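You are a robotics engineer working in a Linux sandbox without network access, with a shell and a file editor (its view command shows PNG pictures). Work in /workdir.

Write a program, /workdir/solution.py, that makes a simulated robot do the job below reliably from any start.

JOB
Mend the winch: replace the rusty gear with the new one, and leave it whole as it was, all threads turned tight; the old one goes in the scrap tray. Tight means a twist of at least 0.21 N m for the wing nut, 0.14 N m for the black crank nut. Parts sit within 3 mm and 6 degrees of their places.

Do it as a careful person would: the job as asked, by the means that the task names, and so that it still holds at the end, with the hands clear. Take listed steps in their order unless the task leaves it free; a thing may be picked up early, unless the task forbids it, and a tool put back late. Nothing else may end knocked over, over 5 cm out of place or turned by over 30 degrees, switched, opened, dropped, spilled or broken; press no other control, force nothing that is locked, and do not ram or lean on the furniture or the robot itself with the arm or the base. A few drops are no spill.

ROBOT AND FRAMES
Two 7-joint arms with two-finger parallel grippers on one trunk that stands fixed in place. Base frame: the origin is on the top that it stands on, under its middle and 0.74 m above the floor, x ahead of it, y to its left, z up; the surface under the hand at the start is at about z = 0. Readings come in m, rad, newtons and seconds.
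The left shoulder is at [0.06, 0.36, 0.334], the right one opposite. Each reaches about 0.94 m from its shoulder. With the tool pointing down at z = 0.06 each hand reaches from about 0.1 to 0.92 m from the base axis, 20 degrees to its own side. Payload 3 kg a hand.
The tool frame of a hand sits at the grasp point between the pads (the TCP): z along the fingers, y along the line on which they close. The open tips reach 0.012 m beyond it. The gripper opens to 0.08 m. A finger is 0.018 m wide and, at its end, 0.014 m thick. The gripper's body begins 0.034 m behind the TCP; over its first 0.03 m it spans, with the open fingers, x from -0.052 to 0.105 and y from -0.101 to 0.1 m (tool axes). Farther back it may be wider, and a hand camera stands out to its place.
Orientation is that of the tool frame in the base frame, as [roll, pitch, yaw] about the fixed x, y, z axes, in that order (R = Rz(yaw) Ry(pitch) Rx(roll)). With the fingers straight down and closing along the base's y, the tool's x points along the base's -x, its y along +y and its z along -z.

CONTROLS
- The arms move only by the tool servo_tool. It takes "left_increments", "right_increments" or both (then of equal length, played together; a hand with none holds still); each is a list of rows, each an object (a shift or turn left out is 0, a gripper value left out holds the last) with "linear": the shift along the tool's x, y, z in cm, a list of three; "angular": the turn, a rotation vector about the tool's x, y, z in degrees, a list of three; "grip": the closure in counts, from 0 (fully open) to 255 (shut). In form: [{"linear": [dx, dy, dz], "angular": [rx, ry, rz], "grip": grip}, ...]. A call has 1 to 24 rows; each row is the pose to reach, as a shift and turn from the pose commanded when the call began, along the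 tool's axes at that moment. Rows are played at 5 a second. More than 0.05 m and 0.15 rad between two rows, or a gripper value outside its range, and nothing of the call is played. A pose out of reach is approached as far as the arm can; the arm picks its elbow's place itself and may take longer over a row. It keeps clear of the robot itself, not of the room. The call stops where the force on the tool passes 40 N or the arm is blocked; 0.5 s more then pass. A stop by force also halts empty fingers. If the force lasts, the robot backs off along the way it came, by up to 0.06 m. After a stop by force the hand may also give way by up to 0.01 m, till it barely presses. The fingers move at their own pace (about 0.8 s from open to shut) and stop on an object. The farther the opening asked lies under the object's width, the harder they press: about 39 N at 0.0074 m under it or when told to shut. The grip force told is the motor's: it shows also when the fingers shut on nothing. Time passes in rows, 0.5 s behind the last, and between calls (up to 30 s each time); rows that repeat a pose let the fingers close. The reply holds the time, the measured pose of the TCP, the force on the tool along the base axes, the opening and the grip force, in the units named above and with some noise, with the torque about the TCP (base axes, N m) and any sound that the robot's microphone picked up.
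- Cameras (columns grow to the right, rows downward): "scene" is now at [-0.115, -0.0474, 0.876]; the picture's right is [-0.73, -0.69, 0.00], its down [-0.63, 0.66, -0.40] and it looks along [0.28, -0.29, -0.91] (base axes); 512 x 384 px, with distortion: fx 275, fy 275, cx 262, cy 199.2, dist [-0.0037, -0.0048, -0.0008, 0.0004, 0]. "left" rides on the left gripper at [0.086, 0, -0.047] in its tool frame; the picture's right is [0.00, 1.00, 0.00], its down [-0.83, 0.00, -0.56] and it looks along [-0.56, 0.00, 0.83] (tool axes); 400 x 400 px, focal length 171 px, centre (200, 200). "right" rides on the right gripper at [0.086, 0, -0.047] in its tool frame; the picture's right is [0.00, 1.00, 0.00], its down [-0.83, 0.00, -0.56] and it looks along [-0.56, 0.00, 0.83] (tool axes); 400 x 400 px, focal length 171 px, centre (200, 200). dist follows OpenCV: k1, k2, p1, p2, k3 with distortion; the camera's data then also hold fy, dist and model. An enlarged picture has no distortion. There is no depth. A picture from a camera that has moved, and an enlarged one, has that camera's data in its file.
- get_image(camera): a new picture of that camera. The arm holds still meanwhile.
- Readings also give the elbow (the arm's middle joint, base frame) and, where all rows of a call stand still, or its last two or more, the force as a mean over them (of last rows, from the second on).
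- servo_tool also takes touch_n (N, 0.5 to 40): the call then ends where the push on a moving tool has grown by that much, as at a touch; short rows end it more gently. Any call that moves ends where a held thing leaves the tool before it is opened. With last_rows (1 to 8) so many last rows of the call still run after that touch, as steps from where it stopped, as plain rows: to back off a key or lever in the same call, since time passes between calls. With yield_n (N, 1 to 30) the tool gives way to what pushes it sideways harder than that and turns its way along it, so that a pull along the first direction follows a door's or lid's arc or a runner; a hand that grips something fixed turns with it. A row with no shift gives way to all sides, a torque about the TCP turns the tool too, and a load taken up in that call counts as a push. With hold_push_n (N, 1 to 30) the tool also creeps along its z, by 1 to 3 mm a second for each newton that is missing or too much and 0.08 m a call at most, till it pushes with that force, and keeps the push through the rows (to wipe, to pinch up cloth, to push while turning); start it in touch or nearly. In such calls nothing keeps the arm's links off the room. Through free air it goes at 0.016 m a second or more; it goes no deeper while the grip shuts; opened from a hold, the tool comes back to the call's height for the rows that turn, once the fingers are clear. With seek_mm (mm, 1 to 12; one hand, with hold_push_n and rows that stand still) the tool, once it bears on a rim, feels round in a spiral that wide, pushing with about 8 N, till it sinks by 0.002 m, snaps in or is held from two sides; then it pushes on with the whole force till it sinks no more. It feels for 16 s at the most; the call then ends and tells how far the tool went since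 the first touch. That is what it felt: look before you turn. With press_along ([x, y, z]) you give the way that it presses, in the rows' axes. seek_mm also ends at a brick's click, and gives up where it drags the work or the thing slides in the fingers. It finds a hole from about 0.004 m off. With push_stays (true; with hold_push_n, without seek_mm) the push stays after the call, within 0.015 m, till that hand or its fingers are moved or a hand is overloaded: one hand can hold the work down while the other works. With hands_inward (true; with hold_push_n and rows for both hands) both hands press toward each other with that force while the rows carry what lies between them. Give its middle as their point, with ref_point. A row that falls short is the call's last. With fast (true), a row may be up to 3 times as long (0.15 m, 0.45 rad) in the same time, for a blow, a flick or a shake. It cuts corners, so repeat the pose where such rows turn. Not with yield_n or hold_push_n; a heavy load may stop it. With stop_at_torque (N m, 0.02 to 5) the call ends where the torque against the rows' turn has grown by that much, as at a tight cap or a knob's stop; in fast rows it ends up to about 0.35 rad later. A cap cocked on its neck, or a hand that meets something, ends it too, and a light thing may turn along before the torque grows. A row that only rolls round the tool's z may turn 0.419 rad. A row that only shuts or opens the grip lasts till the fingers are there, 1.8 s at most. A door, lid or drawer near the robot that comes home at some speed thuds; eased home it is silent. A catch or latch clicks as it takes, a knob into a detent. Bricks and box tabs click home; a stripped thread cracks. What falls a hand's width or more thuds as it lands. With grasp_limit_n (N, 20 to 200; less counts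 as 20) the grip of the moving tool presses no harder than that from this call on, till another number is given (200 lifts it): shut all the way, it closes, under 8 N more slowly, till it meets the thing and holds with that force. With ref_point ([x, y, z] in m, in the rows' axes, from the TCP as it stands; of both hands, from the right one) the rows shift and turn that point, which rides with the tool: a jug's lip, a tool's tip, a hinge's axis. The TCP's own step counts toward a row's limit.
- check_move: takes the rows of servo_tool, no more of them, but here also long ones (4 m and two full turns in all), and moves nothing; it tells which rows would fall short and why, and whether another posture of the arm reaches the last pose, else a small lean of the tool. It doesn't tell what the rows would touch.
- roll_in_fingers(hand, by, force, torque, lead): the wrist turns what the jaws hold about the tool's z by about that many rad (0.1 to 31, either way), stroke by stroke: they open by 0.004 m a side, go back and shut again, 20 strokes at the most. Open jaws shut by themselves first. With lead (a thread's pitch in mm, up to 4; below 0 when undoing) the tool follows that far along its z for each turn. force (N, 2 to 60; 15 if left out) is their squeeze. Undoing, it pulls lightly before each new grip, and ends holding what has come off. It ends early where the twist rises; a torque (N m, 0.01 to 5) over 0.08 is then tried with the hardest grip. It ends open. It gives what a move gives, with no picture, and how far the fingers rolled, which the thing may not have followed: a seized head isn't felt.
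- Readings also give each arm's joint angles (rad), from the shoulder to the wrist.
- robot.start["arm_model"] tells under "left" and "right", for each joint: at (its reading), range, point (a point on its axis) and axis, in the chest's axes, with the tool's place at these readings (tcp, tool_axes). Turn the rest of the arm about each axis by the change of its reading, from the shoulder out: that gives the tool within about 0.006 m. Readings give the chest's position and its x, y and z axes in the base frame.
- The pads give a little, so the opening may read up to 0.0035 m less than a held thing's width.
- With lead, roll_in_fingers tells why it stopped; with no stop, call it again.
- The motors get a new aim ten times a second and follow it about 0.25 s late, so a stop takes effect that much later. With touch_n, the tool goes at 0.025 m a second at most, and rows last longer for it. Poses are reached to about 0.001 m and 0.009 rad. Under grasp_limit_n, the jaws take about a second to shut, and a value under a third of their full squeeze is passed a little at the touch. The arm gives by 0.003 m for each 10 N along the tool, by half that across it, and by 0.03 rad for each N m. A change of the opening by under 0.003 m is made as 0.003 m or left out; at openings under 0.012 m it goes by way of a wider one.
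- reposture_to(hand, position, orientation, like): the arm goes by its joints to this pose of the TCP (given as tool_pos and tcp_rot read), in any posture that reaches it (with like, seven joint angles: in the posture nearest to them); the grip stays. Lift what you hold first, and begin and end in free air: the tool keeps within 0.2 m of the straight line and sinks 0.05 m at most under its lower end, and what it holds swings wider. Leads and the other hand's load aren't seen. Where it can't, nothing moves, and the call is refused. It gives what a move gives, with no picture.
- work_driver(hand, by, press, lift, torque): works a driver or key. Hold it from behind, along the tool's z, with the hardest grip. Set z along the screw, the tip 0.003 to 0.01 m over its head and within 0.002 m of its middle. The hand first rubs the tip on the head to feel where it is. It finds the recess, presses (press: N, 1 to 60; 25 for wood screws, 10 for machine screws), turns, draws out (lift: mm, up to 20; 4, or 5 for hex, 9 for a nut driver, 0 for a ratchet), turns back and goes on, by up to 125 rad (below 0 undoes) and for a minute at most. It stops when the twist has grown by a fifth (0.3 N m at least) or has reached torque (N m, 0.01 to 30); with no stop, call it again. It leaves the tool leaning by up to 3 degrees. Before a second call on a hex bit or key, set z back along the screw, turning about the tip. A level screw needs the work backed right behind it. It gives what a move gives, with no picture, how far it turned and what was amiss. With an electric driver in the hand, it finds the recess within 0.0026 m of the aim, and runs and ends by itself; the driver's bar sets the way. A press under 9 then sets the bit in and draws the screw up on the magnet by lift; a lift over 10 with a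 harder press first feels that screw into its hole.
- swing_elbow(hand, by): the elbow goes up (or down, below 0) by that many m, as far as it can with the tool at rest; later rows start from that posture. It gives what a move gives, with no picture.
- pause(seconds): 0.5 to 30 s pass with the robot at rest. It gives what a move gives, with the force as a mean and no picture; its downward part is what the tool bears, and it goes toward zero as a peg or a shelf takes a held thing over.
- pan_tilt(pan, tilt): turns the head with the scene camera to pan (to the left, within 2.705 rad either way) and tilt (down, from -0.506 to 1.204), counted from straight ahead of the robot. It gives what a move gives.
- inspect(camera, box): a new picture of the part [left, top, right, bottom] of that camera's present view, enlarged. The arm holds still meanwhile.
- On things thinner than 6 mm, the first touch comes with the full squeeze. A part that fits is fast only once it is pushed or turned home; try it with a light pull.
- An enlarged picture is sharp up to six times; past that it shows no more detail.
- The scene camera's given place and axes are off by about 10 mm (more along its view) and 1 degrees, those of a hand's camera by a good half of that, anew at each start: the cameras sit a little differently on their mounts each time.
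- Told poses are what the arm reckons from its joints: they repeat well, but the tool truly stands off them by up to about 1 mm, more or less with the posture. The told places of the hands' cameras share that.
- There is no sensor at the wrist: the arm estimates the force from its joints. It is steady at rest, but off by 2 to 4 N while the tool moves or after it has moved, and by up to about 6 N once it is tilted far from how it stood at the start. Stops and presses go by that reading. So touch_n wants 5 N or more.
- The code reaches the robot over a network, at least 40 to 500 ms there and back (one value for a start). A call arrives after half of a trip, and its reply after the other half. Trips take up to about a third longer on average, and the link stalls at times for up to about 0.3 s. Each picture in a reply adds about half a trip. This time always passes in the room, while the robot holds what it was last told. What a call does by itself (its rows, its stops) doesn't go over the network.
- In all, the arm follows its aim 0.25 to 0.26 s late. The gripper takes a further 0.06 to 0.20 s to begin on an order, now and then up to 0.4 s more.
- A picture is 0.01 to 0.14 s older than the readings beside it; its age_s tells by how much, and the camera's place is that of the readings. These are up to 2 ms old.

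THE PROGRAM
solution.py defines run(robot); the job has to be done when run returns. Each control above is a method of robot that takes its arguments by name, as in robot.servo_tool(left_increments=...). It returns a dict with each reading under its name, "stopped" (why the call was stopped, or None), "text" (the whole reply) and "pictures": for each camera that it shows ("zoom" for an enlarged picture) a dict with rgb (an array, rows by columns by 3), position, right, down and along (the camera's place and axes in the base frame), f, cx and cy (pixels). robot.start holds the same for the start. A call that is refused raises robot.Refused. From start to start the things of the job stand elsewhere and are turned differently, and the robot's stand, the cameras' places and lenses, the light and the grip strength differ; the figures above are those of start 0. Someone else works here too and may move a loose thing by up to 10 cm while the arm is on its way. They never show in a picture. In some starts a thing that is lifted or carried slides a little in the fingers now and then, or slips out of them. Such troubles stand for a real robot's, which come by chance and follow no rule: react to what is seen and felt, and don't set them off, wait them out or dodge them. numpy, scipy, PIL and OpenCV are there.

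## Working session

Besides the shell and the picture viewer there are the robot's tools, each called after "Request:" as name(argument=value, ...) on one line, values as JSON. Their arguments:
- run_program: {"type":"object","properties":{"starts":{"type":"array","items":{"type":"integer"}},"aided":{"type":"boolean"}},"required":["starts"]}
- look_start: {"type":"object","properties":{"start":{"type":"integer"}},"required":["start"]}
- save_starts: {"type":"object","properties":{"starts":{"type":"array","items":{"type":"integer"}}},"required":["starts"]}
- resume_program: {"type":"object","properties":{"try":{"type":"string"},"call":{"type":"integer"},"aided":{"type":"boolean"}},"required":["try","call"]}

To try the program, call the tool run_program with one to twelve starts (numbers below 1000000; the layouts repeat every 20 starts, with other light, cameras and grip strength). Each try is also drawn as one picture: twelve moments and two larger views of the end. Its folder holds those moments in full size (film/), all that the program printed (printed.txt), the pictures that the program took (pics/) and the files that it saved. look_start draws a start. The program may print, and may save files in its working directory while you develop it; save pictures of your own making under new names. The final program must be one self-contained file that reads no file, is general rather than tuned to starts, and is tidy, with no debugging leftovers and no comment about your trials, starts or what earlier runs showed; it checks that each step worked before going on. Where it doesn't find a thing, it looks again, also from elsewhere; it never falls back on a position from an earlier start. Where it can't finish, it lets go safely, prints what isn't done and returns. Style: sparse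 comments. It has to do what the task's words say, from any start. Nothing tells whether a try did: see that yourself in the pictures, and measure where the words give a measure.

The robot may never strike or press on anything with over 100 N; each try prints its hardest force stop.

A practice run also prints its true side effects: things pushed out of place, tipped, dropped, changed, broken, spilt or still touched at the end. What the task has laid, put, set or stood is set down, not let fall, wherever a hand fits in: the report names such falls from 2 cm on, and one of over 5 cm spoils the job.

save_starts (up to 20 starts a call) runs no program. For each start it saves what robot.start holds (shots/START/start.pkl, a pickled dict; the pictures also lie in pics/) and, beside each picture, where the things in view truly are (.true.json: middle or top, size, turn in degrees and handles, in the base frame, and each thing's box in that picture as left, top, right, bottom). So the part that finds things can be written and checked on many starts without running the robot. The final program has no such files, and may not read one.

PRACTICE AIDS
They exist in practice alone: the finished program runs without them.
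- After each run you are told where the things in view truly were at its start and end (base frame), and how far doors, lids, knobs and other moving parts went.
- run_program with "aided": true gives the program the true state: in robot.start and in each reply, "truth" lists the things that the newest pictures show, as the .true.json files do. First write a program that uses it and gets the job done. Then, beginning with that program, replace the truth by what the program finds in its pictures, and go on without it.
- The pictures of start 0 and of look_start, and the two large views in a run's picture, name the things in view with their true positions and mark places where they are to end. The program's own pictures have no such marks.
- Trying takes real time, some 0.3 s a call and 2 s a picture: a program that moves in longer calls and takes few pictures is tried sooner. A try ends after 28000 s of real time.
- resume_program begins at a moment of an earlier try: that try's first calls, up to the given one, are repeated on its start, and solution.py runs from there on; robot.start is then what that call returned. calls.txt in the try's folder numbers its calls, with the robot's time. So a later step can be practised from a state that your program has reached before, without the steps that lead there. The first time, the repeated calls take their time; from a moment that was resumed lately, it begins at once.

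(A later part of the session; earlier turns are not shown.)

```bash
cd /workdir; cat src/40_arm.py src/50_things.py
```

```text
FLIP = pose(R=np.diag([-1.0, 1.0, -1.0]))
HIGH = 0.33  # the fingers pass over everything on the bench
WRIST = 2.0  # how far the wrist is turned from its middle, rad
TILTS = 0, 0.33, -0.33, 0.6, -0.55
# Points on the hand's underside in the tool's axes: its bar, the pieces before and behind that, the camera and the wrist.
BODY = np.array([[x, y, z] for xs, half, z in (((-0.022, 0, 0.022), 0.1, -0.031), ((-0.033, 0.033), 0.1, -0.075), ((-0.053, -0.038), 0.04, -0.042),
                                               ((0.05,), 0.025, -0.065), ((0.07, 0.088, 0.106), 0.025, -0.048))
                 for x in xs for y in np.linspace(-half, half, round(half / 0.00625) + 1)]
                + [*0.065 * circle(12) - 0.13 * Z, *0.075 * circle(12) - 0.2 * Z, *0.075 * circle(12) - 0.28 * Z])


class Setback(Exception):
    """A step went wrong in a way that a new look and try may mend."""


class Stuck(Exception):
    """The job can't go on."""


def hand(p, yaw):
    return level(p, yaw) @ FLIP


def hand_yaw(T):
    return np.arctan2(-T[..., 1, 0] - T[..., 0, 1], T[..., 1, 1] - T[..., 0, 0])


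def fingertips(width):
    return np.array([[x, side * (width / 2 + y), z] for x in (-0.009, 0.009) for side in (-1, 1)
                     for y, z in ((0, 0.011), (0.014, 0.011), (0.025, -0.018))])


class Arm:
    def __init__(self, robot, side):
        self.robot, self.side = robot, side
        self.sign = 1 if side == 'right' else -1
        self.shoulder = np.array(robot.start['arm_model'][side]['point'][0]) * [1, 1, 0]
        self.read(robot.start)
        self.goal = self.at
        picture = robot.start['pictures'][side]
        self.mount = Mount(inverse(self.at) @ camera_pose(picture))
        self.lens = picture['f'], picture['cx']
        self.home = self.station(0.34, -0.15)
        self.held, self.held_width = None, 0.0  # the part in the fingers

    def read(self, reply):
        def get(name):
            return np.array(reply['%s_%s' % (self.side, name)], float)

        self.at = pose(get('tool_pos'), Rotation.from_euler('xyz', get('tcp_rot')).as_matrix())
        self.force, self.twist = get('ft_force'), get('wrist_torque')[2]
        self.width, self.joints = float(get('width')), get('joint angles')
        return reply

    def radius(self, p):
        return np.linalg.norm((p - self.shoulder)[..., :2], axis=-1)

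    def bearing(self, p):
        return np.arctan2(p[..., 1] - self.shoulder[1], p[..., 0] - self.shoulder[0])

    def around(self, radius, bearing, z):
        return self.shoulder + [radius * math.cos(bearing), radius * math.sin(bearing), z]

    def middle(self, p):
        """The yaw at which the wrist is in the middle of its range."""
        return self.bearing(p) + self.sign * PI / 4

    def wrist(self, T):
        return wrap(hand_yaw(T) - self.middle(T[..., :3, 3]))

    def over(self, p, wrist=0.0):
        return hand(p, self.middle(p) + wrist)

    def station(self, radius, inward):
        return self.over(self.around(radius, self.sign * inward, HIGH))

    def crowding(self, p):
        """How far (m) places lie outside the zone in which this hand works with ease."""
        other = np.linalg.norm((p - self.shoulder * [1, -1, 0])[..., :2], axis=-1)
        gaps = 0.31 - self.radius(p), self.radius(p) - 0.74, 0.265 - other, 0.2 - np.linalg.norm(p[..., :2], axis=-1)
        return np.maximum(gaps, 0).sum(0)

    def strain(self, T):
        return self.crowding(T[..., :3, 3] - 0.2 * T[..., :3, 2]) + 0.2 * np.maximum(abs(self.wrist(T)) - WRIST, 0)

    def rows(self, poses, widths=None):
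        rows, last = [], np.zeros(3)
        for k, T in enumerate(poses):
            step = inverse(self.goal) @ T
            vector = turn_vector(step[:3, :3])
            if norm(last) > 2 and vector @ last < 0:
                vector = vector - 2 * PI * unit(vector)
            last = vector
            rows.append({'linear': (step[:3, 3] * 100).tolist(), 'angular': np.degrees(vector).tolist()})
            if widths and widths.get(k) is not None:
                rows[-1]['grip'] = int(round(np.clip(255 * (1 - widths[k] / 0.08), 0, 255)))
        return {self.side + '_increments': rows}

    def reaches(self, poses):
        return 'fall short' not in self.robot.check_move(**self.rows(poses))['text']

    def play(self, poses, widths=None, **options):
        """One call of up to 24 poses; widths maps a row to the opening asked there. Tells why it stopped."""
        start = self.goal
        stopped = self.read(self.robot.servo_tool(**self.rows(poses, widths), **options))['stopped']
        self.goal = self.at if stopped else poses[-1]
        if stopped and "row's line" in stopped:
            way = unit(poses[-1][:3, 3] - start[:3, 3])
            self.goal = moved(poses[-1], way * (way @ (self.at[:3, 3] - poses[-1][:3, 3])))
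        if self.held and self.width < 0.4 * self.held_width:
            part, self.held = self.held, None
            part.pose, part.lost = self.at @ part.in_hand, True
            raise Setback('the %s slipped out of the fingers' % part.name)
        return stopped

    def line(self, start, end, count=40):
        """Poses on a straight way that keeps off the shoulder and never winds the wrist past its stops."""
        a, b = start[:3, 3], end[:3, 3]
        wrists = [self.wrist(T) for T in (start, end)]
        leans = [turn_vector(hand(0 * Z, hand_yaw(T))[:3, :3].T @ T[:3, :3]) for T in (start, end)]
        nearest = min(self.radius(a), self.radius(b), 0.32)
        poses = []
        for t in np.linspace(0, 1, count + 1):
            p = a + t * (b - a)
            p = self.around(max(self.radius(p), nearest), self.bearing(p), p[2])
            poses.append(self.over(p, wrists[0] + t * (wrists[1] - wrists[0])) @ pose(R=turn(leans[0] + t * (leans[1] - leans[0]))))
        return np.array(poses)

    def follow(self, poses, step=0.03, swing=0.13, width=None, **options):
        """Plays a way, cut into rows of that length; tells why it stopped."""
        poses = [self.goal] + list(poses)
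        moves = [(b[:3, 3] - a[:3, 3], turn_vector(b[:3, :3] @ a[:3, :3].T)) for a, b in zip(poses, poses[1:])]
        cost = np.cumsum([0] + [max(norm(shift) / step, norm(vector) / swing, 1e-6) for shift, vector in moves])
        count, rows = math.ceil(cost[-1]), []
        for place in np.interp(np.arange(1, count + 1) / count * cost[-1], cost, range(len(cost))):
            k = min(int(place), len(moves) - 1)
            shift, vector = ((place - k) * part for part in moves[k])
            rows.append(pose(poses[k][:3, 3] + shift, turn(vector) @ poses[k][:3, :3]))
        for k in range(0, count, 24):
            stopped = self.play(rows[k:k + 24], {0: width}, **options)
            if stopped:
                return stopped
        return None

    def miss(self, target):
        off = inverse(target) @ self.at
        return max(norm(off[:3, 3]), 0.08 * norm(turn_vector(off[:3, :3])))

    def run_through(self, poses, within=0.003, **options):
        """A way through free air that has to arrive; else the hand goes back."""
        start = self.goal
        if self.follow(poses, **options):
            raise Setback('the %s arm met something on its way' % self.side)
        for _ in range(2):
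            if within < self.miss(poses[-1]) < 0.03:
                self.goal = self.at
                self.follow(poses[-1:])
        if self.miss(poses[-1]) > max(within, 0.003):
            self.goal = self.at
            self.follow([start, *poses[:np.argmin([self.miss(T) for T in poses])]][::-1])
            self.goal = self.at
            raise Setback('the %s arm fell short' % self.side)

    def move(self, target, within=0.003, **options):
        self.run_through(self.line(self.goal, target), within, **options)

    def rise(self, z, **options):
        if self.goal[2, 3] < z - 0.001:
            self.run_through([moved(self.goal, (z - self.goal[2, 3]) * Z)], 0.01, **options)

    def lower(self, target, force=6):
        """Goes slowly down until the push grows by force; tells how far over the target it ended."""
        if not self.follow([moved(target, max((self.goal - target)[2, 3] - 0.003, 0) * Z), target], 0.005, touch_n=force):
            self.goal = moved(target, (self.at - target)[:3, 3] * [1, 1, 0])  # a slow descent shows the aim's drift
        return (self.at - target)[2, 3]

    def pull(self, height, force):
        """Goes slowly up; tells whether nothing held the hand back."""
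        target = moved(self.goal, height * Z)
        return not self.follow([target], 0.005, touch_n=force) and self.force[2] > -force

    def jaws(self, width):
        self.play([self.goal], {0: width})

    def grips(self, width):
        """Tells whether the shut fingers have something of up to that width between them."""
        self.held_width = self.width
        return 0.001 < self.width < width + 0.0035

    def let_go(self, gap):
        part, self.held = self.held, None
        if part:
            part.pose = self.at @ part.in_hand
        self.jaws(self.width + gap)

    def rest(self):
        self.read(self.robot.pause(seconds=0.5))

    def straighten(self):
        """Brings an elbow that has drifted sideways back up."""
        if abs(self.joints[2]) > 0.45:
            self.read(self.robot.swing_elbow(hand=self.side, by=0.2))

    def look(self, points=None, margin=0.01):
        """A picture from the hand, enlarged round the points."""
        self.rest()
        if points is None:
            return View(self.robot.get_image(camera=self.side)['pictures'][self.side], self.mount, self.width, self.at[:3, 3])
        f, half = self.lens
        c = apply(inverse(self.at @ self.mount.true()), points)
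        depth = np.maximum(c[:, 2:], 0.03)
        uv, pad = f * c[:, :2] / depth + half, f * margin / depth
        low, high = (uv - pad).min(0).clip(0, 2 * half), (uv + pad).max(0).clip(0, 2 * half)
        size = int(np.clip((high - low).max(), half / 3, 2 * half))
        corner = ((low + high - size) / 2).clip(0, 2 * half - size).astype(int)
        reply = self.robot.inspect(camera=self.side, box=corner.tolist() + (corner + size).tolist())
        return View(reply['pictures']['zoom'], self.mount, self.width, self.at[:3, 3])


# How freely a pose may be fitted: three shifts (m) and three turns (rad).
ON_BENCH = 0.005, 0.005, 0.0003, 0.003, 0.003, 0.2
FALLEN = 0.005, 0.005, 0.001, 0.15, 0.15, 0.2
ON_PIN = 0.0005, 0.0005, 0.002, 0.035, 0.035, 0.3
IN_HAND = 0.001, 0.0005, 0.001, 0.005, 0.02, 0.01
SLID = 0.002, 0.0005, 0.004, 0.01, 0.1, 0.02
THREAD = 12 * PI  # the length of the winch's threads
GAP = 0.014  # by how much the fingers open wider than what they take


class Thing:
    """Something that the job needs; period is the turn after which it looks the same."""

    def __init__(self, name, shape, colour, period):
        self.name, self.shape, self.colour, self.period = name, shape, colour, period
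        self.pose, self.lost, self.falls = None, False, ()

    def corners(self):
        return apply(self.pose, self.shape.corners())

    def outline(self):
        return np.concatenate([self.shape.corners(), self.shape.edges[::5, 0]])

    def extent(self):
        return norm(np.ptp(self.shape.corners(), axis=0)) / 2

    def turns(self, span, step=0.003):
        """Turns about z to try within that span, each moving the thing's rim by step."""
        step /= np.linalg.norm(self.shape.corners()[:, :2], axis=1).max()
        return grid(min(span, self.period / 2), step, ([1],))[:, 0]

    def resting(self, R):
        """The pose in which the thing lies on the origin with that orientation, and the height of its middle."""
        corners = self.shape.corners() @ R.T
        low, high = corners.min(0), corners.max(0)
        return pose(-np.r_[(low + high)[:2] / 2, low[2]], R), (high - low)[2] / 2


class Part(Thing):
    """A thing that the fingers take at grip, with the hand at one of the yaws; falls are the turns that lay it over."""

    def __init__(self, name, shape, colour, period, seat, grip, yaws, falls=(), waist=0.0, lever=0.01, sag=0.0):
        super().__init__(name, shape, colour, period)
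        self.seat, self.grip, self.yaws = pose(seat), np.array(grip), np.radians(yaws)
        self.falls, self.waist = falls, waist  # fallen over, it is held at its waist
        self.lever = lever  # how far from its axis it has to fit
        self.sag = pose(R=turn(-sag * X))  # how it hangs on its seat
        self.in_hand = None

    def fallen(self):
        return self.pose is not None and lean(self.pose) > 0.4

    def toppling(self):
        """The level axis about which the part has fallen over."""
        across = self.pose[:3, 0 if abs(self.pose[2, 2]) > 0.9 or self.period != 2 * PI else 1] * [1, 1, 0]
        return unit(across * (1 if np.cross(Z, self.pose[:3, 2]) @ across >= 0 else -1))

    def holds(self, anyhow=False):
        """Poses of the tool on the part that serve to fit it or stand it up; with anyhow, only to move it on the bench."""
        frame, grip, yaws = np.eye(4), self.grip, self.yaws
        ways = itertools.product(yaws, [0])
        if self.fallen():
            p, axis = apply(self.pose, self.waist * Z), self.toppling()
            p[2] = max(p[2], self.corners()[:, 2].min() + 0.0115)
            frame, grip, yaws = inverse(self.pose) @ level(p, math.atan2(-axis[0], axis[1])), 0 * Z, ()
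            ways = (0, 0.78), (PI, -0.5)
        if anyhow:
            ways = itertools.product(yaws if len(yaws) > 2 else np.arange(12) * PI / 6, TILTS)
        holds = [frame @ hand(grip + (0.009 * math.sin(abs(tilt)) + 0.011 * (math.cos(tilt) - 1)) * Z, yaw) @ pose(R=turn(tilt * Y))
                 for yaw, tilt in ways]
        return [hold for hold in holds if apply(inverse(hold), self.shape.corners())[:, 2].min() > -0.03 and 0 < self.span(hold) < 0.06]

    def stances(self, anyhow=False):
        """How it may be set down: upright, or, if it has fallen over, as nearly so as the hand gets it."""
        if not self.fallen():
            return [np.eye(4)]
        angles = [0] if anyhow else np.minimum(lean(self.pose) - np.array([0, 0.25, 0.5]), [1.6, 1.35, 1.1])
        return [self.resting(turn(-angle * self.toppling()) @ self.pose[:3, :3])[0] for angle in angles]

    def span(self, hold):
        """How wide the part is between the pads."""
        ticks = np.arange(-0.05, 0.05, 0.0004)
        points = apply(hold, grid(0.009, 0.003, (X, Z))[:, None] + 0.002 * Z + ticks[:, None] * Y)
        inside = sum((points @ planes[:, :3].T + planes[:, 3] < 0).all(2).any(0) for planes, _ in self.shape.solids)
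        return np.ptp(ticks[inside > 0]) if inside.any() else 0.0


class Nut(Part):
    """A threaded part. Open fingers drive wings after some play, and rise by hop to turn back over them."""

    def __init__(self, *part, pitch, tight, play=0.0, hop=0.0):
        super().__init__(*part)
        self.pitch, self.tight, self.play, self.hop = pitch, tight, play, hop
        self.width = self.span(hand(self.grip, 0))
        self.opening = self.width + 0.011
        self.driving = self.opening if play else 0.0
        self.undone = 0.0  # rad from its tight place

    def height(self, turned=0.0):
        return np.clip(self.undone + turned, 0, THREAD) * self.pitch / (2 * PI)


def gear(name, colour):
    return Part(name, gear_shape(), colour, PI / 3, (SPINDLE, 0, 0.012), (0, 0, 0.085), range(30, 360, 60), [1.6 * X], 0.062)


def wing_nut(x):
    falls = [turn_vector(UPRIGHT[:3, :3] @ turn(roll * Z)) for roll in (-0.35, 0, 0.35)] + [2.1 * X]
    return Nut('wing nut', wing_shape(), 'steel', PI, (x, 0, 0.058), (0, 0, 0.024), (0, 180), falls, 0.012,
               pitch=0.001, tight=0.21, play=0.5, hop=0.01)


def black_nut():
    return Nut('black nut', knob_shape(), 'black', 0, (SPINDLE, 0, 0.1), (0, 0, 0.0155), range(0, 360, 30), [1.57 * X, PI * X], 0.01,
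               pitch=0.00125, tight=0.14)


def crank():
    return Part('crank', crank_shape(), 'steel', 2 * PI, (SPINDLE, 0, 0.0835), (0, 0, 0.0185), (0, 180), [1.57 * Y, -1.57 * Y], 0.02,
                sag=0.052)


def cover_plate():
    return Part('cover plate', plate_shape(), 'blue', 2 * PI, (0, 0, 0.054), (-0.03, 0, 0.0155), (0, 180), lever=STUD)


class Winch(Part):
    """The frame with the parts that are on it. Whole, it is held by the cover plate, leaning away from the crank."""

    def __init__(self, parts):
        super().__init__('winch', frame_shape(), 'blue', 2 * PI, (0, 0, 0), (0, 0, 0), ())
        self.frame, self.fitted = self.shape, {}
        for part in parts:
            self.take(part, part.seat)

    def take(self, part, seat):
        self.fitted[part], part.pose, part.lost = seat, None, False
        self.rebuild()

    def give_up(self, part):
        part.pose = self.pose @ self.fitted.pop(part)
        self.rebuild()

    def rebuild(self):
        self.shape = Shape().add(self.frame)
        for part, seat in self.fitted.items():
            self.shape.add(part.shape, seat @ part.sag)

    def covers(self, point):
        return (abs(apply(inverse(self.pose), point)[:2]) < [0.095, 0.05]).all()

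    def holds(self, anyhow=False):
        return [pose([x, 0, z], turn(tilt * Y)) @ hand(0 * Z, yaw)
                for x, z, tilt, yaw in ((-0.04, 0.068, -0.2, 0), (-0.04, 0.068, -0.35, PI), (0.083, 0.059, 0.5, PI), (0.083, 0.059, 0.6, 0))]
```

```bash
cd /workdir; cat src/60_eyes.py src/70_hands.py
```

```text
SEEN = 0.47  # the least support of a thing that is where it is thought to be


class Eyes:
    """Keeps track of where the things are."""

    def __init__(self, robot):
        self.robot, self.bench = robot, Bench()
        self.arms = [Arm(robot, side) for side in ('right', 'left')]
        self.old, self.new = gear('rusty gear', 'rust'), gear('new gear', 'gold')
        self.plate, self.crank, self.knob = cover_plate(), crank(), black_nut()
        self.wings = [wing_nut(-STUD), wing_nut(STUD)]
        self.stack = [self.plate, *self.wings, self.crank, self.knob]
        self.winch = Winch([self.old] + self.stack)
        self.tray = Thing('scrap tray', tray_shape(), 'red', PI)
        self.origin = None  # where the winch belongs

    def where(self, thing):
        return self.winch.pose @ self.winch.fitted[thing] if thing in self.winch.fitted else thing.pose

    def loose(self, *apart):
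        held = [arm.held for arm in self.arms]
        return [thing for thing in [self.winch, self.tray, self.old, self.new] + self.stack
                if thing.pose is not None and thing not in [*held, *apart]]

    def heights(self, *apart, margin=0.015):
        return self.bench.heights([(thing.shape, thing.pose) for thing in self.loose(*apart) if not thing.lost], margin)

    def around(self, thing):
        """The shapes that may hide a thing."""
        held = [(arm.held.shape, arm.at @ arm.held.in_hand) for arm in self.arms if arm.held not in (None, thing)]
        return [(other.shape, other.pose) for other in self.loose(thing) if not other.lost] + held

    def patches(self, view, thing):
        """Where a picture shows the thing's colour, at the height of its middle."""
        z, area = thing.resting(np.eye(3))[1], thing.extent() ** 2
        return [view.on_level(uv, z) for uv in blobs(view, thing.colour, z, 0.1 * area, 3.5 * area)]

    def identify(self, views, thing, point, falls=(), floors=(0,)):
        """The pose that best explains what is seen toward a point, and how well (0 if it isn't the thing)."""
        best, step, others = (0, None), thing.extent() / 25, self.around(thing)
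        for fall, floor in itertools.product([0 * Z, *falls], floors):
            T, z = thing.resting(turn(fall))
            middle = views[0].on_level(views[0].project(point), floor + z) - z * Z
            if len(floors) == 1 or (floor > 0) == self.winch.covers(middle):
                poses = [level(middle, yaw) @ T for yaw in np.arange(0, 2 * PI if fall.any() else thing.period + 0.01, 0.1)]
                T, quality = match(views, thing.shape, poses, grid(12 * step, step), step, FALLEN if fall.any() else ON_BENCH, others)
                share = np.mean([colour_share(view, thing.colour, thing.shape, T) for view in views])
                twin = any(other.name == thing.name and norm((self.where(other) - T)[:2, 3]) < 0.015
                           for other in self.loose(thing) + list(self.winch.fitted))
                if quality > max(best[0], 0.4) and share > 0.2 and not twin:
                    best = quality, T
        return best

    def spot(self, views, thing):
        """Looks for a standing thing at each patch of its colour; tells whether it is there."""
        tried, found = [], [(0, None)]
        for point in (point for view in views for point in self.patches(view, thing)):
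            near = sorted((view for view in views if view.inside(view.project(point), 10)), key=lambda view: -view.scale(point))[:3]
            if near and found[-1][0] < 0.58 and all(norm(point - other) > thing.extent() / 3 for other in tried):
                tried.append(point)
                found.append(self.identify(near, thing, point))
        thing.pose = max(found, key=lambda entry: entry[0])[1]
        return thing.pose is not None

    def look_about(self, arm, stations):
        """Wide pictures from high up; a station is a distance and a bearing from the shoulder, and the hand's yaw."""
        views = []
        for radius, inward, yaw in stations:
            arm.move(hand(arm.station(radius, inward)[:3, 3], arm.sign * yaw), 0.01)
            views.append(arm.look())
        return views

    def survey(self):
        """Looks along the bench with both hands, maps it, and finds the winch, the new gear and the tray."""
        for arm in self.arms:
            arm.rise(HIGH)
            arm.move(arm.home, 0.01)
        views = []
        for arm in self.arms:
            own = self.look_about(arm, [(0.34, -0.15, -1.0), (0.36, 0.8, PI / 2)])
            sight_fingers(own + [View(self.robot.start['pictures'][arm.side], arm.mount, self.robot.start[arm.side + '_width'])])
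            self.bench.learn(*own)
            outward = max(angle for angle in (0.15, 0.5, 0.8)
                          if angle < 0.2 or self.bench.is_bare(arm.station(0.35, -angle)[:3, 3] - 0.13 * arm.sign * Y))
            arm.home = arm.station(0.35, -outward)
            views += own + self.look_about(arm, [(0.35, -outward, 1.3)])
            self.bench.learn(views[-1])
            arm.move(arm.home, 0.01)
            arm.straighten()
        further = list(itertools.product([(0.33, 0.1, 1.5), (0.4, 1.0, 0.5), (0.4, 0.4, -0.5)], self.arms))
        for thing in (self.winch, self.new, self.tray):
            while not self.spot(views, thing):
                if not further:
                    raise Stuck('the %s is nowhere to be seen' % thing.name)
                station, arm = further.pop()
                views += self.look_about(arm, [station])
                arm.move(arm.home, 0.01)
            self.bench.bare |= self.bench.footprint(thing.corners(), 0.02)
        self.origin = self.winch.pose

    def trace(self, view, thing):
        """Refines the pose of a thing on the bench."""
        standing = lean(thing.pose) < 0.1 and thing.pose[2, 3] < 0.002
        for span, reach, step in ((0.04 if thing is self.winch else 0.3, 0.008, 0.001), (0.5, 0.024, 0.002)):
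            poses = turned(thing.pose, thing.turns(span, 3 * step))
            T, quality = match([view], thing.shape, poses, grid(reach, step), step, ON_BENCH if standing else FALLEN, self.around(thing))
            if quality > SEEN + 5 * (reach - 0.008):
                thing.pose = level(T[:3, 3] * [1, 1, 0], heading(T)) if standing else T
                return
        thing.lost = True
        raise Setback('the %s is not where it was' % thing.name)

    def trace_fitted(self, view, part):
        """Refines the turn and height of a part on the winch; tells whether it is seen there."""
        winch, seat = self.winch, self.winch.fitted[part]
        winch.give_up(part)
        found = []
        for span, heights in ((0.1, [-0.001, 0, 0.001]), (PI, np.arange(-0.002, 0.032, 0.001) + part.seat[2, 3] - seat[2, 3])):
            poses = turned(part.pose @ part.sag, part.turns(span))
            found.append(match([view], part.shape, poses, np.outer(heights, Z), 0.001, ON_PIN, self.around(part)))
            if found[0][1] > 0.6:
                break
        T, quality = found[-1] if found[-1][1] > found[0][1] + 0.05 else found[0]
        seen = quality > SEEN and quality * colour_share(view, part.colour, part.shape, T) > 0.16
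        if seen:
            z = T[2, 3] if abs(T[2, 3] - seat[2, 3]) > 0.003 else seat[2, 3]
            seat = level(np.r_[seat[:2, 3], z], heading(T) - heading(winch.pose))
        winch.take(part, seat)
        return seen

    def trace_held(self, arm):
        """Looks whether the held part has slid in the fingers, and notes how it sits then."""
        part = arm.held
        view = arm.look(apply(arm.at @ part.in_hand, part.shape.corners()), 0.02)
        axes, before = view.tool[:3, :3], view.tool @ part.in_hand
        quality = support([view], part.shape, fit([view], part.shape, before, IN_HAND, axes=axes, reaches=(3, 2, 1.5)))
        poses = [view.tool @ pose(R=turn(tilt * Y)) @ part.in_hand for tilt in np.linspace(-0.6, 0.6, 25)]
        T, better = match([view], part.shape, poses, grid(0.012, 0.001, axes.T[::2] * [[0.5], [1]]), 0.001, SLID, axes=axes)
        slid = better > max(0.55, quality + 0.2)
        if slid:
            part.in_hand = inverse(view.tool) @ T
        return slid

    def sight(self, arm, thing):
        """A close look at a thing that is about to be touched, or has just been."""
        fitted = thing in self.winch.fitted
        whole = self.winch if fitted else thing
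        view = arm.look(whole.corners(), 0.025)
        self.trace(view, whole)
        if fitted and not self.trace_fitted(view, thing):
            self.winch.give_up(thing)
            thing.lost = True
            raise Setback('the %s is not on the winch' % thing.name)

    def on_seat(self, arm, part):
        """Looks whether a lost part has dropped onto its pin."""
        last = part.pose
        if norm((self.winch.pose @ part.seat - last)[:2, 3]) > 0.04:
            return False
        view = arm.look(self.winch.corners(), 0.025)
        self.trace(view, self.winch)
        self.winch.take(part, level(part.seat[:3, 3], heading(last) - heading(self.winch.pose)))
        seen = self.trace_fitted(view, part)
        if not seen:
            self.winch.give_up(part)
            part.pose, part.lost = last, True
        return seen

    def on_bench(self, arm, thing, reach):
        """Looks closely at each patch of a lost thing's colour within that reach of its last place."""
        last = thing.pose[:3, 3] * [1, 1, 0]
        wide = arm.look(last + reach * circle(8), thing.extent())
        points = sorted((p for p in self.patches(wide, thing) + [last] if norm(p - last) < reach + thing.extent()), key=lambda p: norm(p - last))
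        floors = (0, 0.009, 0.058) if thing.falls else (0,)
        best = 0, None
        for point in points[:6]:
            found = self.identify([arm.look(point[None], 2 * thing.extent())], thing, point, thing.falls, floors)
            best = max(best, found, key=lambda entry: entry[0])
            if best[0] > 0.7:
                break
        if best[0] > SEEN + 0.05:
            if thing is self.winch:
                self.origin = best[1] @ inverse(thing.pose) @ self.origin
            thing.pose, thing.lost = best[1], False
            self.bench.bare |= self.bench.footprint(thing.corners(), 0.01)
        return not thing.lost


OVER = 0.135  # empty fingers pass over the loose parts, wherever they are


class Hands(Eyes):
    """Moves the hands and carries things."""

    def route(self, arm, start, end, field, points):
        """A way that stays low but clears everything; it ends over end if that isn't clear."""
        poses = arm.line(start, end)
        z = poses[:, 2, 3]
        needed = np.maximum(z + self.bench.overlap(field, poses, points) + 0.018, min(z[0], z[-1]))
        needed[[0, -1]] = np.maximum(needed[[0, -1]], z[[0, -1]])
        steps = np.linalg.norm(np.diff(poses[:, :2, 3], axis=0), axis=1) + 0.1 * abs(np.diff(arm.wrist(poses))) + 0.002
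        along = np.r_[0, np.cumsum(steps)]
        poses[:, 2, 3] = (needed - abs(along[:, None] - along)).max(1)
        return poses

    def load(self, part, in_hand, width):
        """Points of the hand and of what it holds, in the tool's axes."""
        return np.concatenate([BODY, fingertips(width)] + ([apply(in_hand, part.outline())] if part else []))

    def go(self, arm, target, width=None, within=0.003):
        if not arm.held:
            arm.rise(min(OVER, target[2, 3]))
        points = self.load(arm.held, arm.held and arm.held.in_hand, max(width or 0, arm.width))
        poses = self.route(arm, arm.goal, target, self.heights(), points)
        arm.rise(poses[0, 2, 3])
        arm.run_through(poses, within, width=width)

    def make_way(self, *arms):
        """Sends the other arms to their places of rest."""
        for arm in self.arms:
            if arm not in arms and arm.miss(arm.home) > 0.02:
                self.go(arm, arm.home, within=0.01)
                arm.straighten()

    def travel(self, arm, target, width=None, within=0.003):
        self.make_way(arm)
        self.go(arm, target, width, within)
        arm.straighten()

    def find(self, thing):
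        """Looks for a thing that has slipped or was moved, from several sides and ever farther round."""
        last, cells = thing.pose[:3, 3], self.bench.cells
        arm = min(self.arms, key=lambda arm: arm.crowding(last) - 0.1 * (arm.miss(arm.home) > 0.02))
        over = cells.reshape(-1, 3)[(self.bench.distance(last) + 10 * arm.crowding(cells)).argmin()]
        for wrist, height, reach in ((0, 0.2, 0.12), (1.6, 0.2, 0.12), (-1.6, 0.2, 0.15), (0.8, 0.3, 0.35), (-0.8, 0.3, 0.35)):
            with contextlib.suppress(Setback):
                self.travel(arm, arm.over(over + height * Z, wrist), within=0.01)
            if thing in [self.old, self.new] + self.stack and self.on_seat(arm, thing) or self.on_bench(arm, thing, reach):
                return
        raise Stuck('the %s is lost' % thing.name)

    def choose(self, part, places, costs, arms, anyhow=False, seats=False):
        """The easiest arm, hold and place to carry a part to, or None. Seats on the winch are known to have room."""
        holder = [arm for arm in self.arms if arm.held is part]
        source = holder[0].goal @ part.in_hand if holder else self.where(part)
        fields, options = [self.heights(part, margin=margin) for margin in (0.015, 0.005, 0)], []
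        for hold in [inverse(part.in_hand)] if holder else part.holds(anyhow):
            opening = part.span(hold) + GAP
            start, ends = source @ hold, places @ hold
            cramped, blocked = (not holder and part not in self.winch.fitted and max(
                0, self.bench.overlap(wide, start[None], BODY)[0], self.bench.overlap(near, start[None], fingertips(opening))[0])
                for wide, near in zip(fields, fields[1:]))
            if blocked > 0.003:
                continue
            crowded = self.bench.overlap(fields[0], ends, self.load(part, inverse(hold), opening)).clip(0) * (not seats)
            for arm in holder or arms:
                strain = arm.strain(ends) + (0 if holder else arm.strain(start))
                total = costs + 3 * (strain + cramped) + 10 * (blocked + crowded) + 0.2 * lean(start @ FLIP) + 2 * opening
                total += 0.02 * (abs(arm.wrist(start)) + abs(arm.wrist(ends)))
                best = [k for k in total.argsort() if crowded[k] < 0.001][:2]
                options += [(total[k], strain[k], arm, hold, places[k]) for k in best]
        for _, strain, arm, hold, place in sorted(options, key=lambda option: option[0])[:25]:
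            if strain < 0.005 or strain < 0.2 and self.feasible(arm, part, source, hold, place):
                return arm, hold, place
        return None

    def feasible(self, arm, part, source, hold, place):
        self.make_way(arm)
        start, end, width = source @ hold, place @ hold, part.span(hold)
        first = self.route(arm, arm.goal, start, self.heights(), self.load(None, None, width + GAP))
        second = self.route(arm, start, end, self.heights(part), self.load(part, inverse(hold), width))
        return arm.reaches([*first[::5], start, *second[::5], end, moved(end, 0.04 * Z)])

    def spots(self, part, arms, anyhow):
        """Places on the bench within easy reach of these arms, and what it costs to use each."""
        cells = self.bench.cells[::4, ::4]

        def distance(T):
            return np.linalg.norm(cells - T[:3, 3] * [1, 1, 0], axis=-1)

        crowding = sum(arm.crowding(cells) for arm in arms)
        cost = distance(self.where(part)) + 10 * crowding + 2 * (0.21 - distance(self.tray.pose)).clip(0)
        cost += 2 * (0.17 - distance(self.winch.pose)).clip(0)
        free = (self.heights(part, margin=0.04)[::4, ::4] < 0) & (crowding < 0.01)
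        best = cost[free].argsort()[:250]
        options = [(level(p, k * PI / 6) @ stance, value + lean(stance))
                   for stance in part.stances(anyhow) for p, value in zip(cells[free][best], cost[free][best]) for k in range(12)]
        if not options:
            raise Stuck('there is no room on the bench for the %s' % part.name)
        return (np.array(column) for column in zip(*options))

    def nearest_hold(self, part, hold, wanted):
        """The same hold on a part that was seen anew, turned by the part's symmetry toward the wanted pose."""
        off = turn_vector((inverse(self.where(part)) @ wanted @ inverse(hold))[:3, :3])[2]
        return level(0 * Z, off - (wrap(off, part.period) if part.period else 0)) @ hold

    def grasp(self, arm, part, hold):
        """Takes a part in the fingers after a look at it; gives the hold that it used."""
        wanted, width = self.where(part) @ hold, part.span(hold)
        self.travel(arm, moved(wanted, max(0.03, OVER - wanted[2, 3]) * Z), width + GAP)
        while True:
            self.sight(arm, part)
            hold = self.nearest_hold(part, hold, wanted)
            target = self.where(part) @ hold
            gap = max((arm.goal - target)[2, 3], 0.025)
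            arm.move(moved(target, gap * Z))
            if gap < 0.06:
                break
            arm.move(moved(target, 0.025 * Z))
        if arm.lower(target, 8) > 0.002:
            raise Setback('the fingers came down on something beside the %s' % part.name)
        arm.jaws(0)
        if not arm.grips(width):
            raise Setback('the fingers missed the %s' % part.name)
        off = inverse(arm.at) @ target
        part.in_hand = pose(off[:3, 3] * [1, 0, 1], turn(turn_vector(off[:3, :3]) * Y)) @ inverse(hold)
        return hold

    def lift(self, arm, part):
        """Draws a grasped part straight up until it is clear; one that sticks is put back."""
        start, seat = arm.goal, self.winch.fitted.get(part)
        if seat is not None:
            self.winch.give_up(part)
        arm.held = part
        depth = self.bench.overlap(self.heights(margin=0.01), arm.goal[None], apply(part.in_hand, part.outline()))[0]
        if not arm.pull(max(depth, 0) + 0.018, 12):
            arm.lower(start)
            self.release(arm)
            if seat is None:
                part.lost = True
            else:
                self.winch.take(part, seat)
            raise Setback('the %s is stuck' % part.name)

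    def set_down(self, arm, place):
        part = arm.held
        self.travel(arm, moved(place, 0.028 * Z) @ inverse(part.in_hand))
        self.trace_held(arm)
        target = place @ inverse(part.in_hand)
        arm.move(moved(target, max((arm.goal @ part.in_hand - place)[2, 3], 0.01) * Z))
        if (arm.goal - target)[2, 3] > 0.03:
            arm.move(moved(target, 0.02 * Z))
        if arm.lower(moved(target, -0.008 * Z)) > 0.016:
            self.bench.bare &= self.bench.distance(place[:3, 3]) > 0.03
            raise Setback('the %s met something before it stood' % part.name)
        self.release(arm)
        part.lost = lean(place) > 0.1
        if part.lost:
            return self.find(part)
        part.pose = level(np.r_[part.pose[:2, 3], place[2, 3]], heading(part.pose))
        self.sight(arm, part)

    def release(self, arm):
        arm.let_go(GAP)
        arm.rise(arm.goal[2, 3] + 0.03)

    def take_up(self, part, plan):
        """Lifts a part as planned, unless it is in the hand; gives the place, as the hold now needs it."""
        arm, hold, place = plan
        if arm.held is not part:
            place = place @ hold @ inverse(self.grasp(arm, part, hold))
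            self.lift(arm, part)
        return place

    def park(self, part, arms, users):
        """Carries a part with one of the arms to a free place that the users reach."""
        for anyhow in (False, part not in self.winch.fitted):
            plan = self.choose(part, *self.spots(part, users, anyhow), arms, anyhow)
            if plan:
                return self.set_down(plan[0], self.take_up(part, plan))
        raise Stuck('there is no way to put the %s aside' % part.name)
```

```bash
cd /workdir; cat src/80_job.py
```

```text
STROKE = PI / 2  # the wrist turns a nut this far to either side of its middle


class Job(Hands):
    def __init__(self, robot):
        super().__init__(robot)
        self.arm = None  # the arm that works on the winch

    def slide_winch(self, places, costs):
        """Slides the whole winch over the bench to the cheapest of the places that has a clear way."""
        winch, field = self.winch, self.heights(self.winch)
        foot, start = winch.outline()[::6], winch.pose
        places, costs = places[costs.argsort()[:60]], np.sort(costs)[:60]
        clear = [self.bench.overlap(field, self.sweep(start, place), foot).max() <= max(0.002, self.bench.overlap(field, start[None], foot)[0])
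                 for place in places]
        plan = any(clear) and self.choose(winch, places[clear], costs[clear], self.arms)
        if not plan:
            raise Stuck('the winch cannot be moved to where it is needed')
        arm, hold, place = plan
        hold = self.grasp(arm, winch, hold)
        arm.held = winch
        arm.follow(self.sweep(winch.pose, place) @ hold, 0.01, 0.05)
        self.release(arm)
        self.sight(arm, winch)
        if norm((winch.pose - place)[:2, 3]) > 0.015:
            raise Setback('the winch did not follow the hand')

    def sweep(self, start, end):
        angle = wrap(heading(end) - heading(start))
        return np.array([pose(start[:3, 3] + t * (end - start)[:3, 3], turn(t * angle * Z) @ start[:3, :3]) for t in np.linspace(0, 1, 9)])

    def make_room(self):
        """Chooses the arm for the work; a winch that stands too near the robot is slid clear of it."""
        now = self.winch.pose
        pins = np.array([[-STUD, 0, 0], [STUD, 0, 0], [SPINDLE, 0, 0]])
        swept = np.concatenate([pin + 0.11 * circle(16) + 0.105 * Z for pin in pins])

        def awkward(arm, places):
            crowding = arm.crowding(pins @ places[:, :3, :3].transpose(0, 2, 1) + places[:, None, :3, 3]).max(1)
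            return crowding + self.bench.overlap(self.heights(self.winch, margin=0.005), places, swept).clip(0)

        def errands(arm):
            return sum(0.01 * (arm.crowding(thing.pose[:3, 3]) > 0.01) for thing in (self.new, self.tray))

        self.arm = min(self.arms, key=lambda arm: awkward(arm, now[None])[0] + errands(arm))
        if awkward(self.arm, now[None])[0] > 0.015:
            shifts = grid(0.25, 0.0125)
            places = np.array([moved(T, shift) for T in turned(now, (0, -0.35, 0.35)) for shift in shifts])
            costs = np.min([20 * awkward(arm, places) + errands(arm) for arm in self.arms], 0)
            costs += np.tile(np.linalg.norm(shifts, axis=1), 3) + np.repeat([0, 0.08, 0.08], len(shifts))
            costs += 20 * self.bench.overlap(self.heights(self.winch, margin=0.025), places, self.winch.outline()[::6]).clip(0)
            self.slide_winch(places, costs)
            self.arm = min(self.arms, key=lambda arm: awkward(arm, self.winch.pose[None])[0] + errands(arm))

    def put_back(self):
        off = inverse(self.origin) @ self.winch.pose
        if norm(off[:2, 3]) > 0.025 or abs(heading(off)) > 0.3:
            self.slide_winch(self.origin[None], np.zeros(1))

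    def calibrate(self):
        """Fits the camera's mount and the winch to close pictures from three sides."""
        arm, winch, views, poses = self.arm, self.winch, [], []
        for wrist in (-1.7, 0, 1.7):
            self.travel(arm, arm.over(winch.pose[:3, 3] + 0.15 * Z, wrist), 0.04)
            views.append(arm.look(np.r_[winch.corners(), apply(arm.at, fingertips(arm.width))], 0.02))
            self.trace(views[-1], winch)
            poses.append(fit(views[-1:], winch.shape, winch.pose, (0.01, 0.01, 0.01, 0.03, 0.03, 0.2)))
        if max(norm((T - poses[0])[:3, 3]) for T in poses) > 0.015:
            raise Setback('the winch has moved')
        T = reconcile(views, winch.shape, poses)
        arm.mount.error[:3] += T[2, 3] * arm.mount.told[2, :3]
        winch.pose = level(T[:3, 3] * [1, 1, 0], heading(T))
        for part in [self.crank] + self.wings:
            self.trace_fitted(views[-1], part)
        self.crank.seat = winch.fitted[self.crank]

    def on_axis(self, nut, wrist, height):
        """The tool's pose on a nut that stands that high over its seat."""
        return self.arm.over(apply(self.winch.pose @ nut.seat, nut.grip + height * Z), wrist)

    def spiral(self, nut, start, end, swing, lift=0.0):
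        """Poses that turn the hand about the nut's axis and follow its thread."""
        wrists = np.linspace(start, end, 1 + min(24, max(1, math.ceil(abs(end - start) / swing))))[1:]
        return [self.on_axis(nut, wrist, nut.height(wrist - start) + lift) for wrist in wrists]

    def note(self, nut, angle, wrist):
        nut.undone += angle
        seat = inverse(self.winch.pose) @ self.on_axis(nut, wrist, nut.height()) @ inverse(hand(nut.grip, 0))
        self.winch.take(nut, seat)

    def turn_nut(self, nut, start, end, swing=0.32):
        """Turns a nut with the fingers as they are; gives the wrist's angle reached, and whether the twist stopped it."""
        arm = self.arm
        lead = math.copysign(nut.play * (arm.width > nut.width + 0.005), end - start)
        stopped = arm.play(self.spiral(nut, arm.wrist(arm.goal), end + lead, swing), **({'stop_at_torque': 0.45} if end < start else {}))
        reached = np.clip(arm.wrist(arm.goal) - lead, min(start, end), max(start, end))
        self.note(nut, reached - start, reached)
        if stopped and 'torque' not in stopped:
            raise Setback('the hand was stopped on the %s' % nut.name)
        return reached, bool(stopped)

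    def regrip(self, nut, start, end):
        """Lets the nut go, turns back and takes it again for driving."""
        arm, height = self.arm, nut.height()
        rows = [(wrist, 0) for wrist in np.linspace(arm.wrist(arm.goal), start, 3)[1:]]
        rows += [(wrist, nut.hop) for wrist in np.linspace(start, end, 9)]
        rows += [(end, share * nut.hop) for share in (0.6, 0.3, 0, 0)]
        poses = [self.on_axis(nut, wrist, height + above) for wrist, above in rows]
        stopped = arm.play(poses, {1: nut.opening, len(rows) - 1: nut.driving})
        if stopped or (arm.at - arm.goal)[2, 3] > 0.002 or not (nut.driving or arm.grips(nut.width)):
            raise Setback('the fingers missed the %s' % nut.name)

    def comes_off(self):
        """Tells by a light pull whether the nut in the fingers is free."""
        arm = self.arm
        start, z = arm.goal, arm.at[2, 3]
        for height in (0.003, 0.005):
            arm.play([moved(start, (z - start[2, 3] + height) * Z)] * 2)
            if arm.at[2, 3] - z < height - 0.002:
                arm.play([start])
                return False
        return True

    def grasp_nut(self, nut, wrist):
        """Takes a nut on its thread with the wrist as near to that angle as it goes; gives the angle."""
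        arm, holds = self.arm, nut.holds()
        angles = [arm.wrist(self.where(nut) @ hold) for hold in holds]
        self.grasp(arm, nut, holds[np.argmin([abs(angle - wrist) + 10 * (abs(angle) > 2.4) for angle in angles])])
        return arm.wrist(arm.at)

    def unscrew(self, nut):
        """Runs a nut up its thread, and keeps hold of it for the last turn."""
        arm = self.arm
        wrist = self.grasp_nut(nut, -STROKE)
        while nut.undone < 2 * THREAD:
            self.turn_nut(nut, wrist, STROKE)
            if nut.undone > 0.9 * THREAD and arm.grips(nut.width) and self.comes_off():
                nut.in_hand = inverse(hand(nut.grip, 0))
                return self.lift(arm, nut)
            if nut.driving and nut.undone + PI > 0.9 * THREAD:
                arm.jaws(nut.opening + 0.005)
                wrist = self.grasp_nut(nut, -STROKE)
            else:
                wrist = -STROKE
                self.regrip(nut, STROKE, wrist)
        raise Stuck('the %s does not come off' % nut.name)

    def take_off(self, part):
        if isinstance(part, Nut) and part in self.winch.fitted:
            self.unscrew(part)
        if part in self.winch.fitted or self.arm.held:
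            self.park(part, [self.arm], [self.arm])

    def in_tray(self, part):
        return part in self.loose() and (abs(apply(inverse(self.tray.pose) @ part.pose, part.shape.corners()))[:, :2] < [0.078, 0.063]).all()

    def tray_plan(self, arms, anyhow):
        shifts = grid(0.03, 0.015) * [1.5, 1, 1]
        stance = self.old.stances(anyhow)[0]
        places = np.array([self.tray.pose @ level(shift + 0.004 * Z, yaw) @ stance for shift in shifts for yaw in np.arange(12) * PI / 6])
        return self.choose(self.old, places, np.repeat(np.linalg.norm(shifts, axis=1), 12), arms, anyhow)

    def scrap(self):
        """Takes the rusty gear to the tray, by way of the bench if one hand can't do it."""
        old, tray = self.old, self.tray
        if self.in_tray(old):
            return
        plan = self.tray_plan([self.arm], False)
        if not plan and (old in self.winch.fitted or self.arm.held):
            self.park(old, [self.arm], self.arms)
        plan = plan or self.tray_plan(self.arms, True)
        if not plan:
            self.park(old, self.arms, self.arms)
            raise Setback('the scrap tray is hard to reach')
        arm, place = plan[0], inverse(tray.pose) @ self.take_up(old, plan)
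        self.travel(arm, moved(tray.pose @ place, 0.05 * Z) @ inverse(old.in_hand))
        self.trace(arm.look(tray.corners(), 0.025), tray)
        self.set_down(arm, tray.pose @ place)
        if not self.in_tray(old):
            raise Setback('the rusty gear is not in the tray')

    def fetch(self, part, seats):
        """Picks a part up; gives the one of these seats that suits the wrist best."""
        for _ in range(5):
            places = np.array([self.winch.pose @ seat for seat in seats])
            plan = not part.fallen() and self.choose(part, places, np.zeros(len(places)), [self.arm], seats=True)
            if plan and plan[0] is self.arm:
                return inverse(self.winch.pose) @ self.take_up(part, plan)
            self.park(part, self.arms, [self.arm] if self.arm.crowding(self.where(part)[:3, 3]) < 0.01 else self.arms)
        raise Stuck('the %s cannot be taken in the way it has to be fitted' % part.name)

    def align(self, part, seat, height):
        """Brings the held part that high over its seat, after a look at both."""
        arm, winch = self.arm, self.winch

        def over(above):
            return winch.pose @ moved(seat, (height + above) * Z) @ inverse(part.in_hand)

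        aside = 0.1 * winch.pose[:3, 1] * (part is self.plate)  # the plate would hide the winch
        self.travel(arm, min((moved(over(0.022), sign * aside) for sign in (-1, 1)), key=lambda T: arm.strain(T) + 0.1 * T[0, 3]))
        self.trace(arm.look(winch.corners(), 0.025), winch)
        self.go(arm, over(0.022))
        if self.trace_held(arm):
            arm.move(over(0.022))
        if max(arm.lower(over(0.01)), arm.lower(over(0))) > 0.003:
            self.start_over(part, 'met something over the winch')

    def start_over(self, part, reason):
        """Takes the held part back to the bench, to be gripped afresh."""
        self.lift(self.arm, part)
        self.park(part, [self.arm], [self.arm])
        raise Setback('the %s %s' % (part.name, reason))

    def wiggle(self, part, size):
        """Under a light push, shifts and turns the held part a little every way."""
        arm = self.arm
        middle = arm.goal @ part.in_hand
        sizes = size * np.sin(np.linspace(0.3, PI, 24))
        arm.play([middle @ level(a * np.array([math.cos(1.1 * k), math.sin(1.1 * k), 0]), a / part.lever * math.sin(0.68 * k))
                  @ inverse(part.in_hand) for k, a in enumerate(sizes)], hold_push_n=5)
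        arm.goal = moved(arm.goal, ((arm.at - arm.goal)[2, 3] - 0.0015) * Z)
        arm.rise(arm.at[2, 3] + 0.001)

    def is_home(self, part):
        return part in self.winch.fitted and (self.winch.fitted[part] - part.seat)[2, 3] < 0.003

    def put_on(self, part):
        arm, winch = self.arm, self.winch
        seat = level(part.seat[:3, 3], heading(self.crank.seat) if part in (self.crank, self.new) else 0)
        if self.is_home(part) and abs(wrap(heading(winch.fitted[part]) - heading(seat), part.period)) < 0.08:
            return
        seat = self.fetch(part, turned(seat, np.arange(0, 6, part.period)))
        self.align(part, seat, PIN_TOP + 0.002 - seat[2, 3])
        home = winch.pose @ seat @ inverse(part.in_hand)
        for size in (0.0006, 0.001, 0.0015, 0.0015, 0.0025, 0):
            if arm.lower(moved(home, -0.004 * Z)) < 0.006:
                break
            if not size:
                self.start_over(part, 'does not go home')
            self.wiggle(part, size)
        self.release(arm)
        winch.take(part, seat)
        self.sight(arm, part)
        if not self.is_home(part):
            raise Setback('the %s is not home' % part.name)

    def start_thread(self, nut):
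        """Sets a nut on its thread and gives it the first half turn."""
        arm = self.arm
        nut.undone = THREAD
        self.fetch(nut, turned(nut.seat, np.arange(0, 6, nut.period or PI / 6)))
        hold = hand(nut.grip, hand_yaw(inverse(nut.in_hand)))
        self.align(nut, inverse(self.winch.pose) @ self.on_axis(nut, STROKE, 0) @ inverse(hold), nut.height() + 0.004)
        skew = inverse(nut.in_hand @ hold)
        lift = arm.lower(self.on_axis(nut, STROKE, 0) @ skew, 5) - nut.height() - 0.001
        arm.play([T @ skew for T in self.spiral(nut, STROKE, STROKE, 1, lift) + self.spiral(nut, STROKE, -STROKE, 0.2, lift)])
        if self.comes_off():
            self.start_over(nut, 'did not catch the thread')
        arm.held = None
        self.note(nut, -2 * STROKE, -STROKE)

    def twist(self, nut):
        """How hard the fingers twist the nut: the change of the wrist's reading as they let go."""
        arm = self.arm
        arm.rest()
        loaded = arm.twist
        arm.jaws(nut.opening + 0.005)
        arm.rest()
        return loaded - arm.twist

    def screw_on(self, nut):
        """Runs a nut down its thread, and tightens it in small steps until the measured twist is ample."""
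        arm, wanted = self.arm, 1.5 * nut.tight
        if nut in self.winch.fitted and nut.undone > THREAD - STROKE:
            self.unscrew(nut)
        if nut in self.winch.fitted:
            wrist = self.grasp_nut(nut, STROKE)
            arm.jaws(nut.driving)
        else:
            self.start_thread(nut)
            wrist = -STROKE
        twist, stopped = 0.0, False
        while nut.undone > -THREAD / 2:
            if wrist < 0.1 - STROKE:
                self.regrip(nut, wrist, wrist + PI)
                wrist += PI
            running = nut.undone > 0.5 and twist < 0.1 and not stopped
            step = nut.undone - 0.3 if running else 0.06 if stopped else 0.05 + 0.8 * (wanted - max(twist, 0))
            wrist, stopped = self.turn_nut(nut, wrist, max(wrist - step, -STROKE - 0.3 * (not running)), 0.32 if running else 0.06)
            if not running and not stopped:
                twist = self.twist(nut)
                if twist > wanted:
                    break
                arm.jaws(nut.driving)
        else:
            raise Stuck('the %s does not get tight' % nut.name)
        arm.rise(arm.goal[2, 3] + 0.03)
        if nut.undone > THREAD / 3:
            self.unscrew(nut)
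            self.start_over(nut, 'jammed on its thread')

    def steps(self):
        """What is to be done, in order: the words for it, the method and its arguments."""
        steps = [('find the things', self.survey), ('make room', self.make_room), ('measure the winch', self.calibrate)]
        steps += [('take the %s off' % part.name, self.take_off, part) for part in self.stack[::-1]]
        steps += [('scrap the rusty gear', self.scrap)]
        steps += [('fit the %s' % part.name, self.screw_on if isinstance(part, Nut) else self.put_on, part) for part in [self.new] + self.stack]
        return steps + [('put the winch back', self.put_back), ('clear the hands', self.make_way)]

    def recover(self):
        """Gets the hands clear, and finds what was lost."""
        for arm in self.arms:
            arm.goal = arm.at
            if arm.held is self.winch or not arm.held and arm.at[2, 3] < OVER:
                arm.let_go(0.006)
                arm.rise(OVER)
            elif arm.held:
                self.lift(arm, arm.held)
        for thing in self.loose():
            if thing.lost:
                self.find(thing)

    def do(self, step, *parts):
        for attempt in range(8):
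            try:
                if attempt:
                    self.recover()
                return step(*parts)
            except (Setback, self.robot.Refused) as trouble:
                print('Trying again:', trouble)
        raise Stuck('too many setbacks')

    def give_up(self):
        """Puts down what the hands hold, and takes them away."""
        for arm in self.arms:
            if arm.held not in (None, self.winch):
                with contextlib.suppress(Setback, Stuck, self.robot.Refused):
                    self.lift(arm, arm.held)
                    self.park(arm.held, [arm], [arm])
            with contextlib.suppress(Setback, self.robot.Refused):
                if arm.held:
                    arm.lower(moved(arm.goal, -arm.goal[2, 3] * Z))
                arm.let_go(GAP)
                arm.rise(HIGH)


def run(robot):
    job = Job(robot)
    steps = job.steps()
    for k, (_, *step) in enumerate(steps):
        try:
            job.do(*step)
        except Stuck as trouble:
            job.give_up()
            print('Stopped: %s. Not done: %s.' % (trouble, ', '.join(words for words, *_ in steps[k:])))
            return
    print('The winch is mended.')
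```

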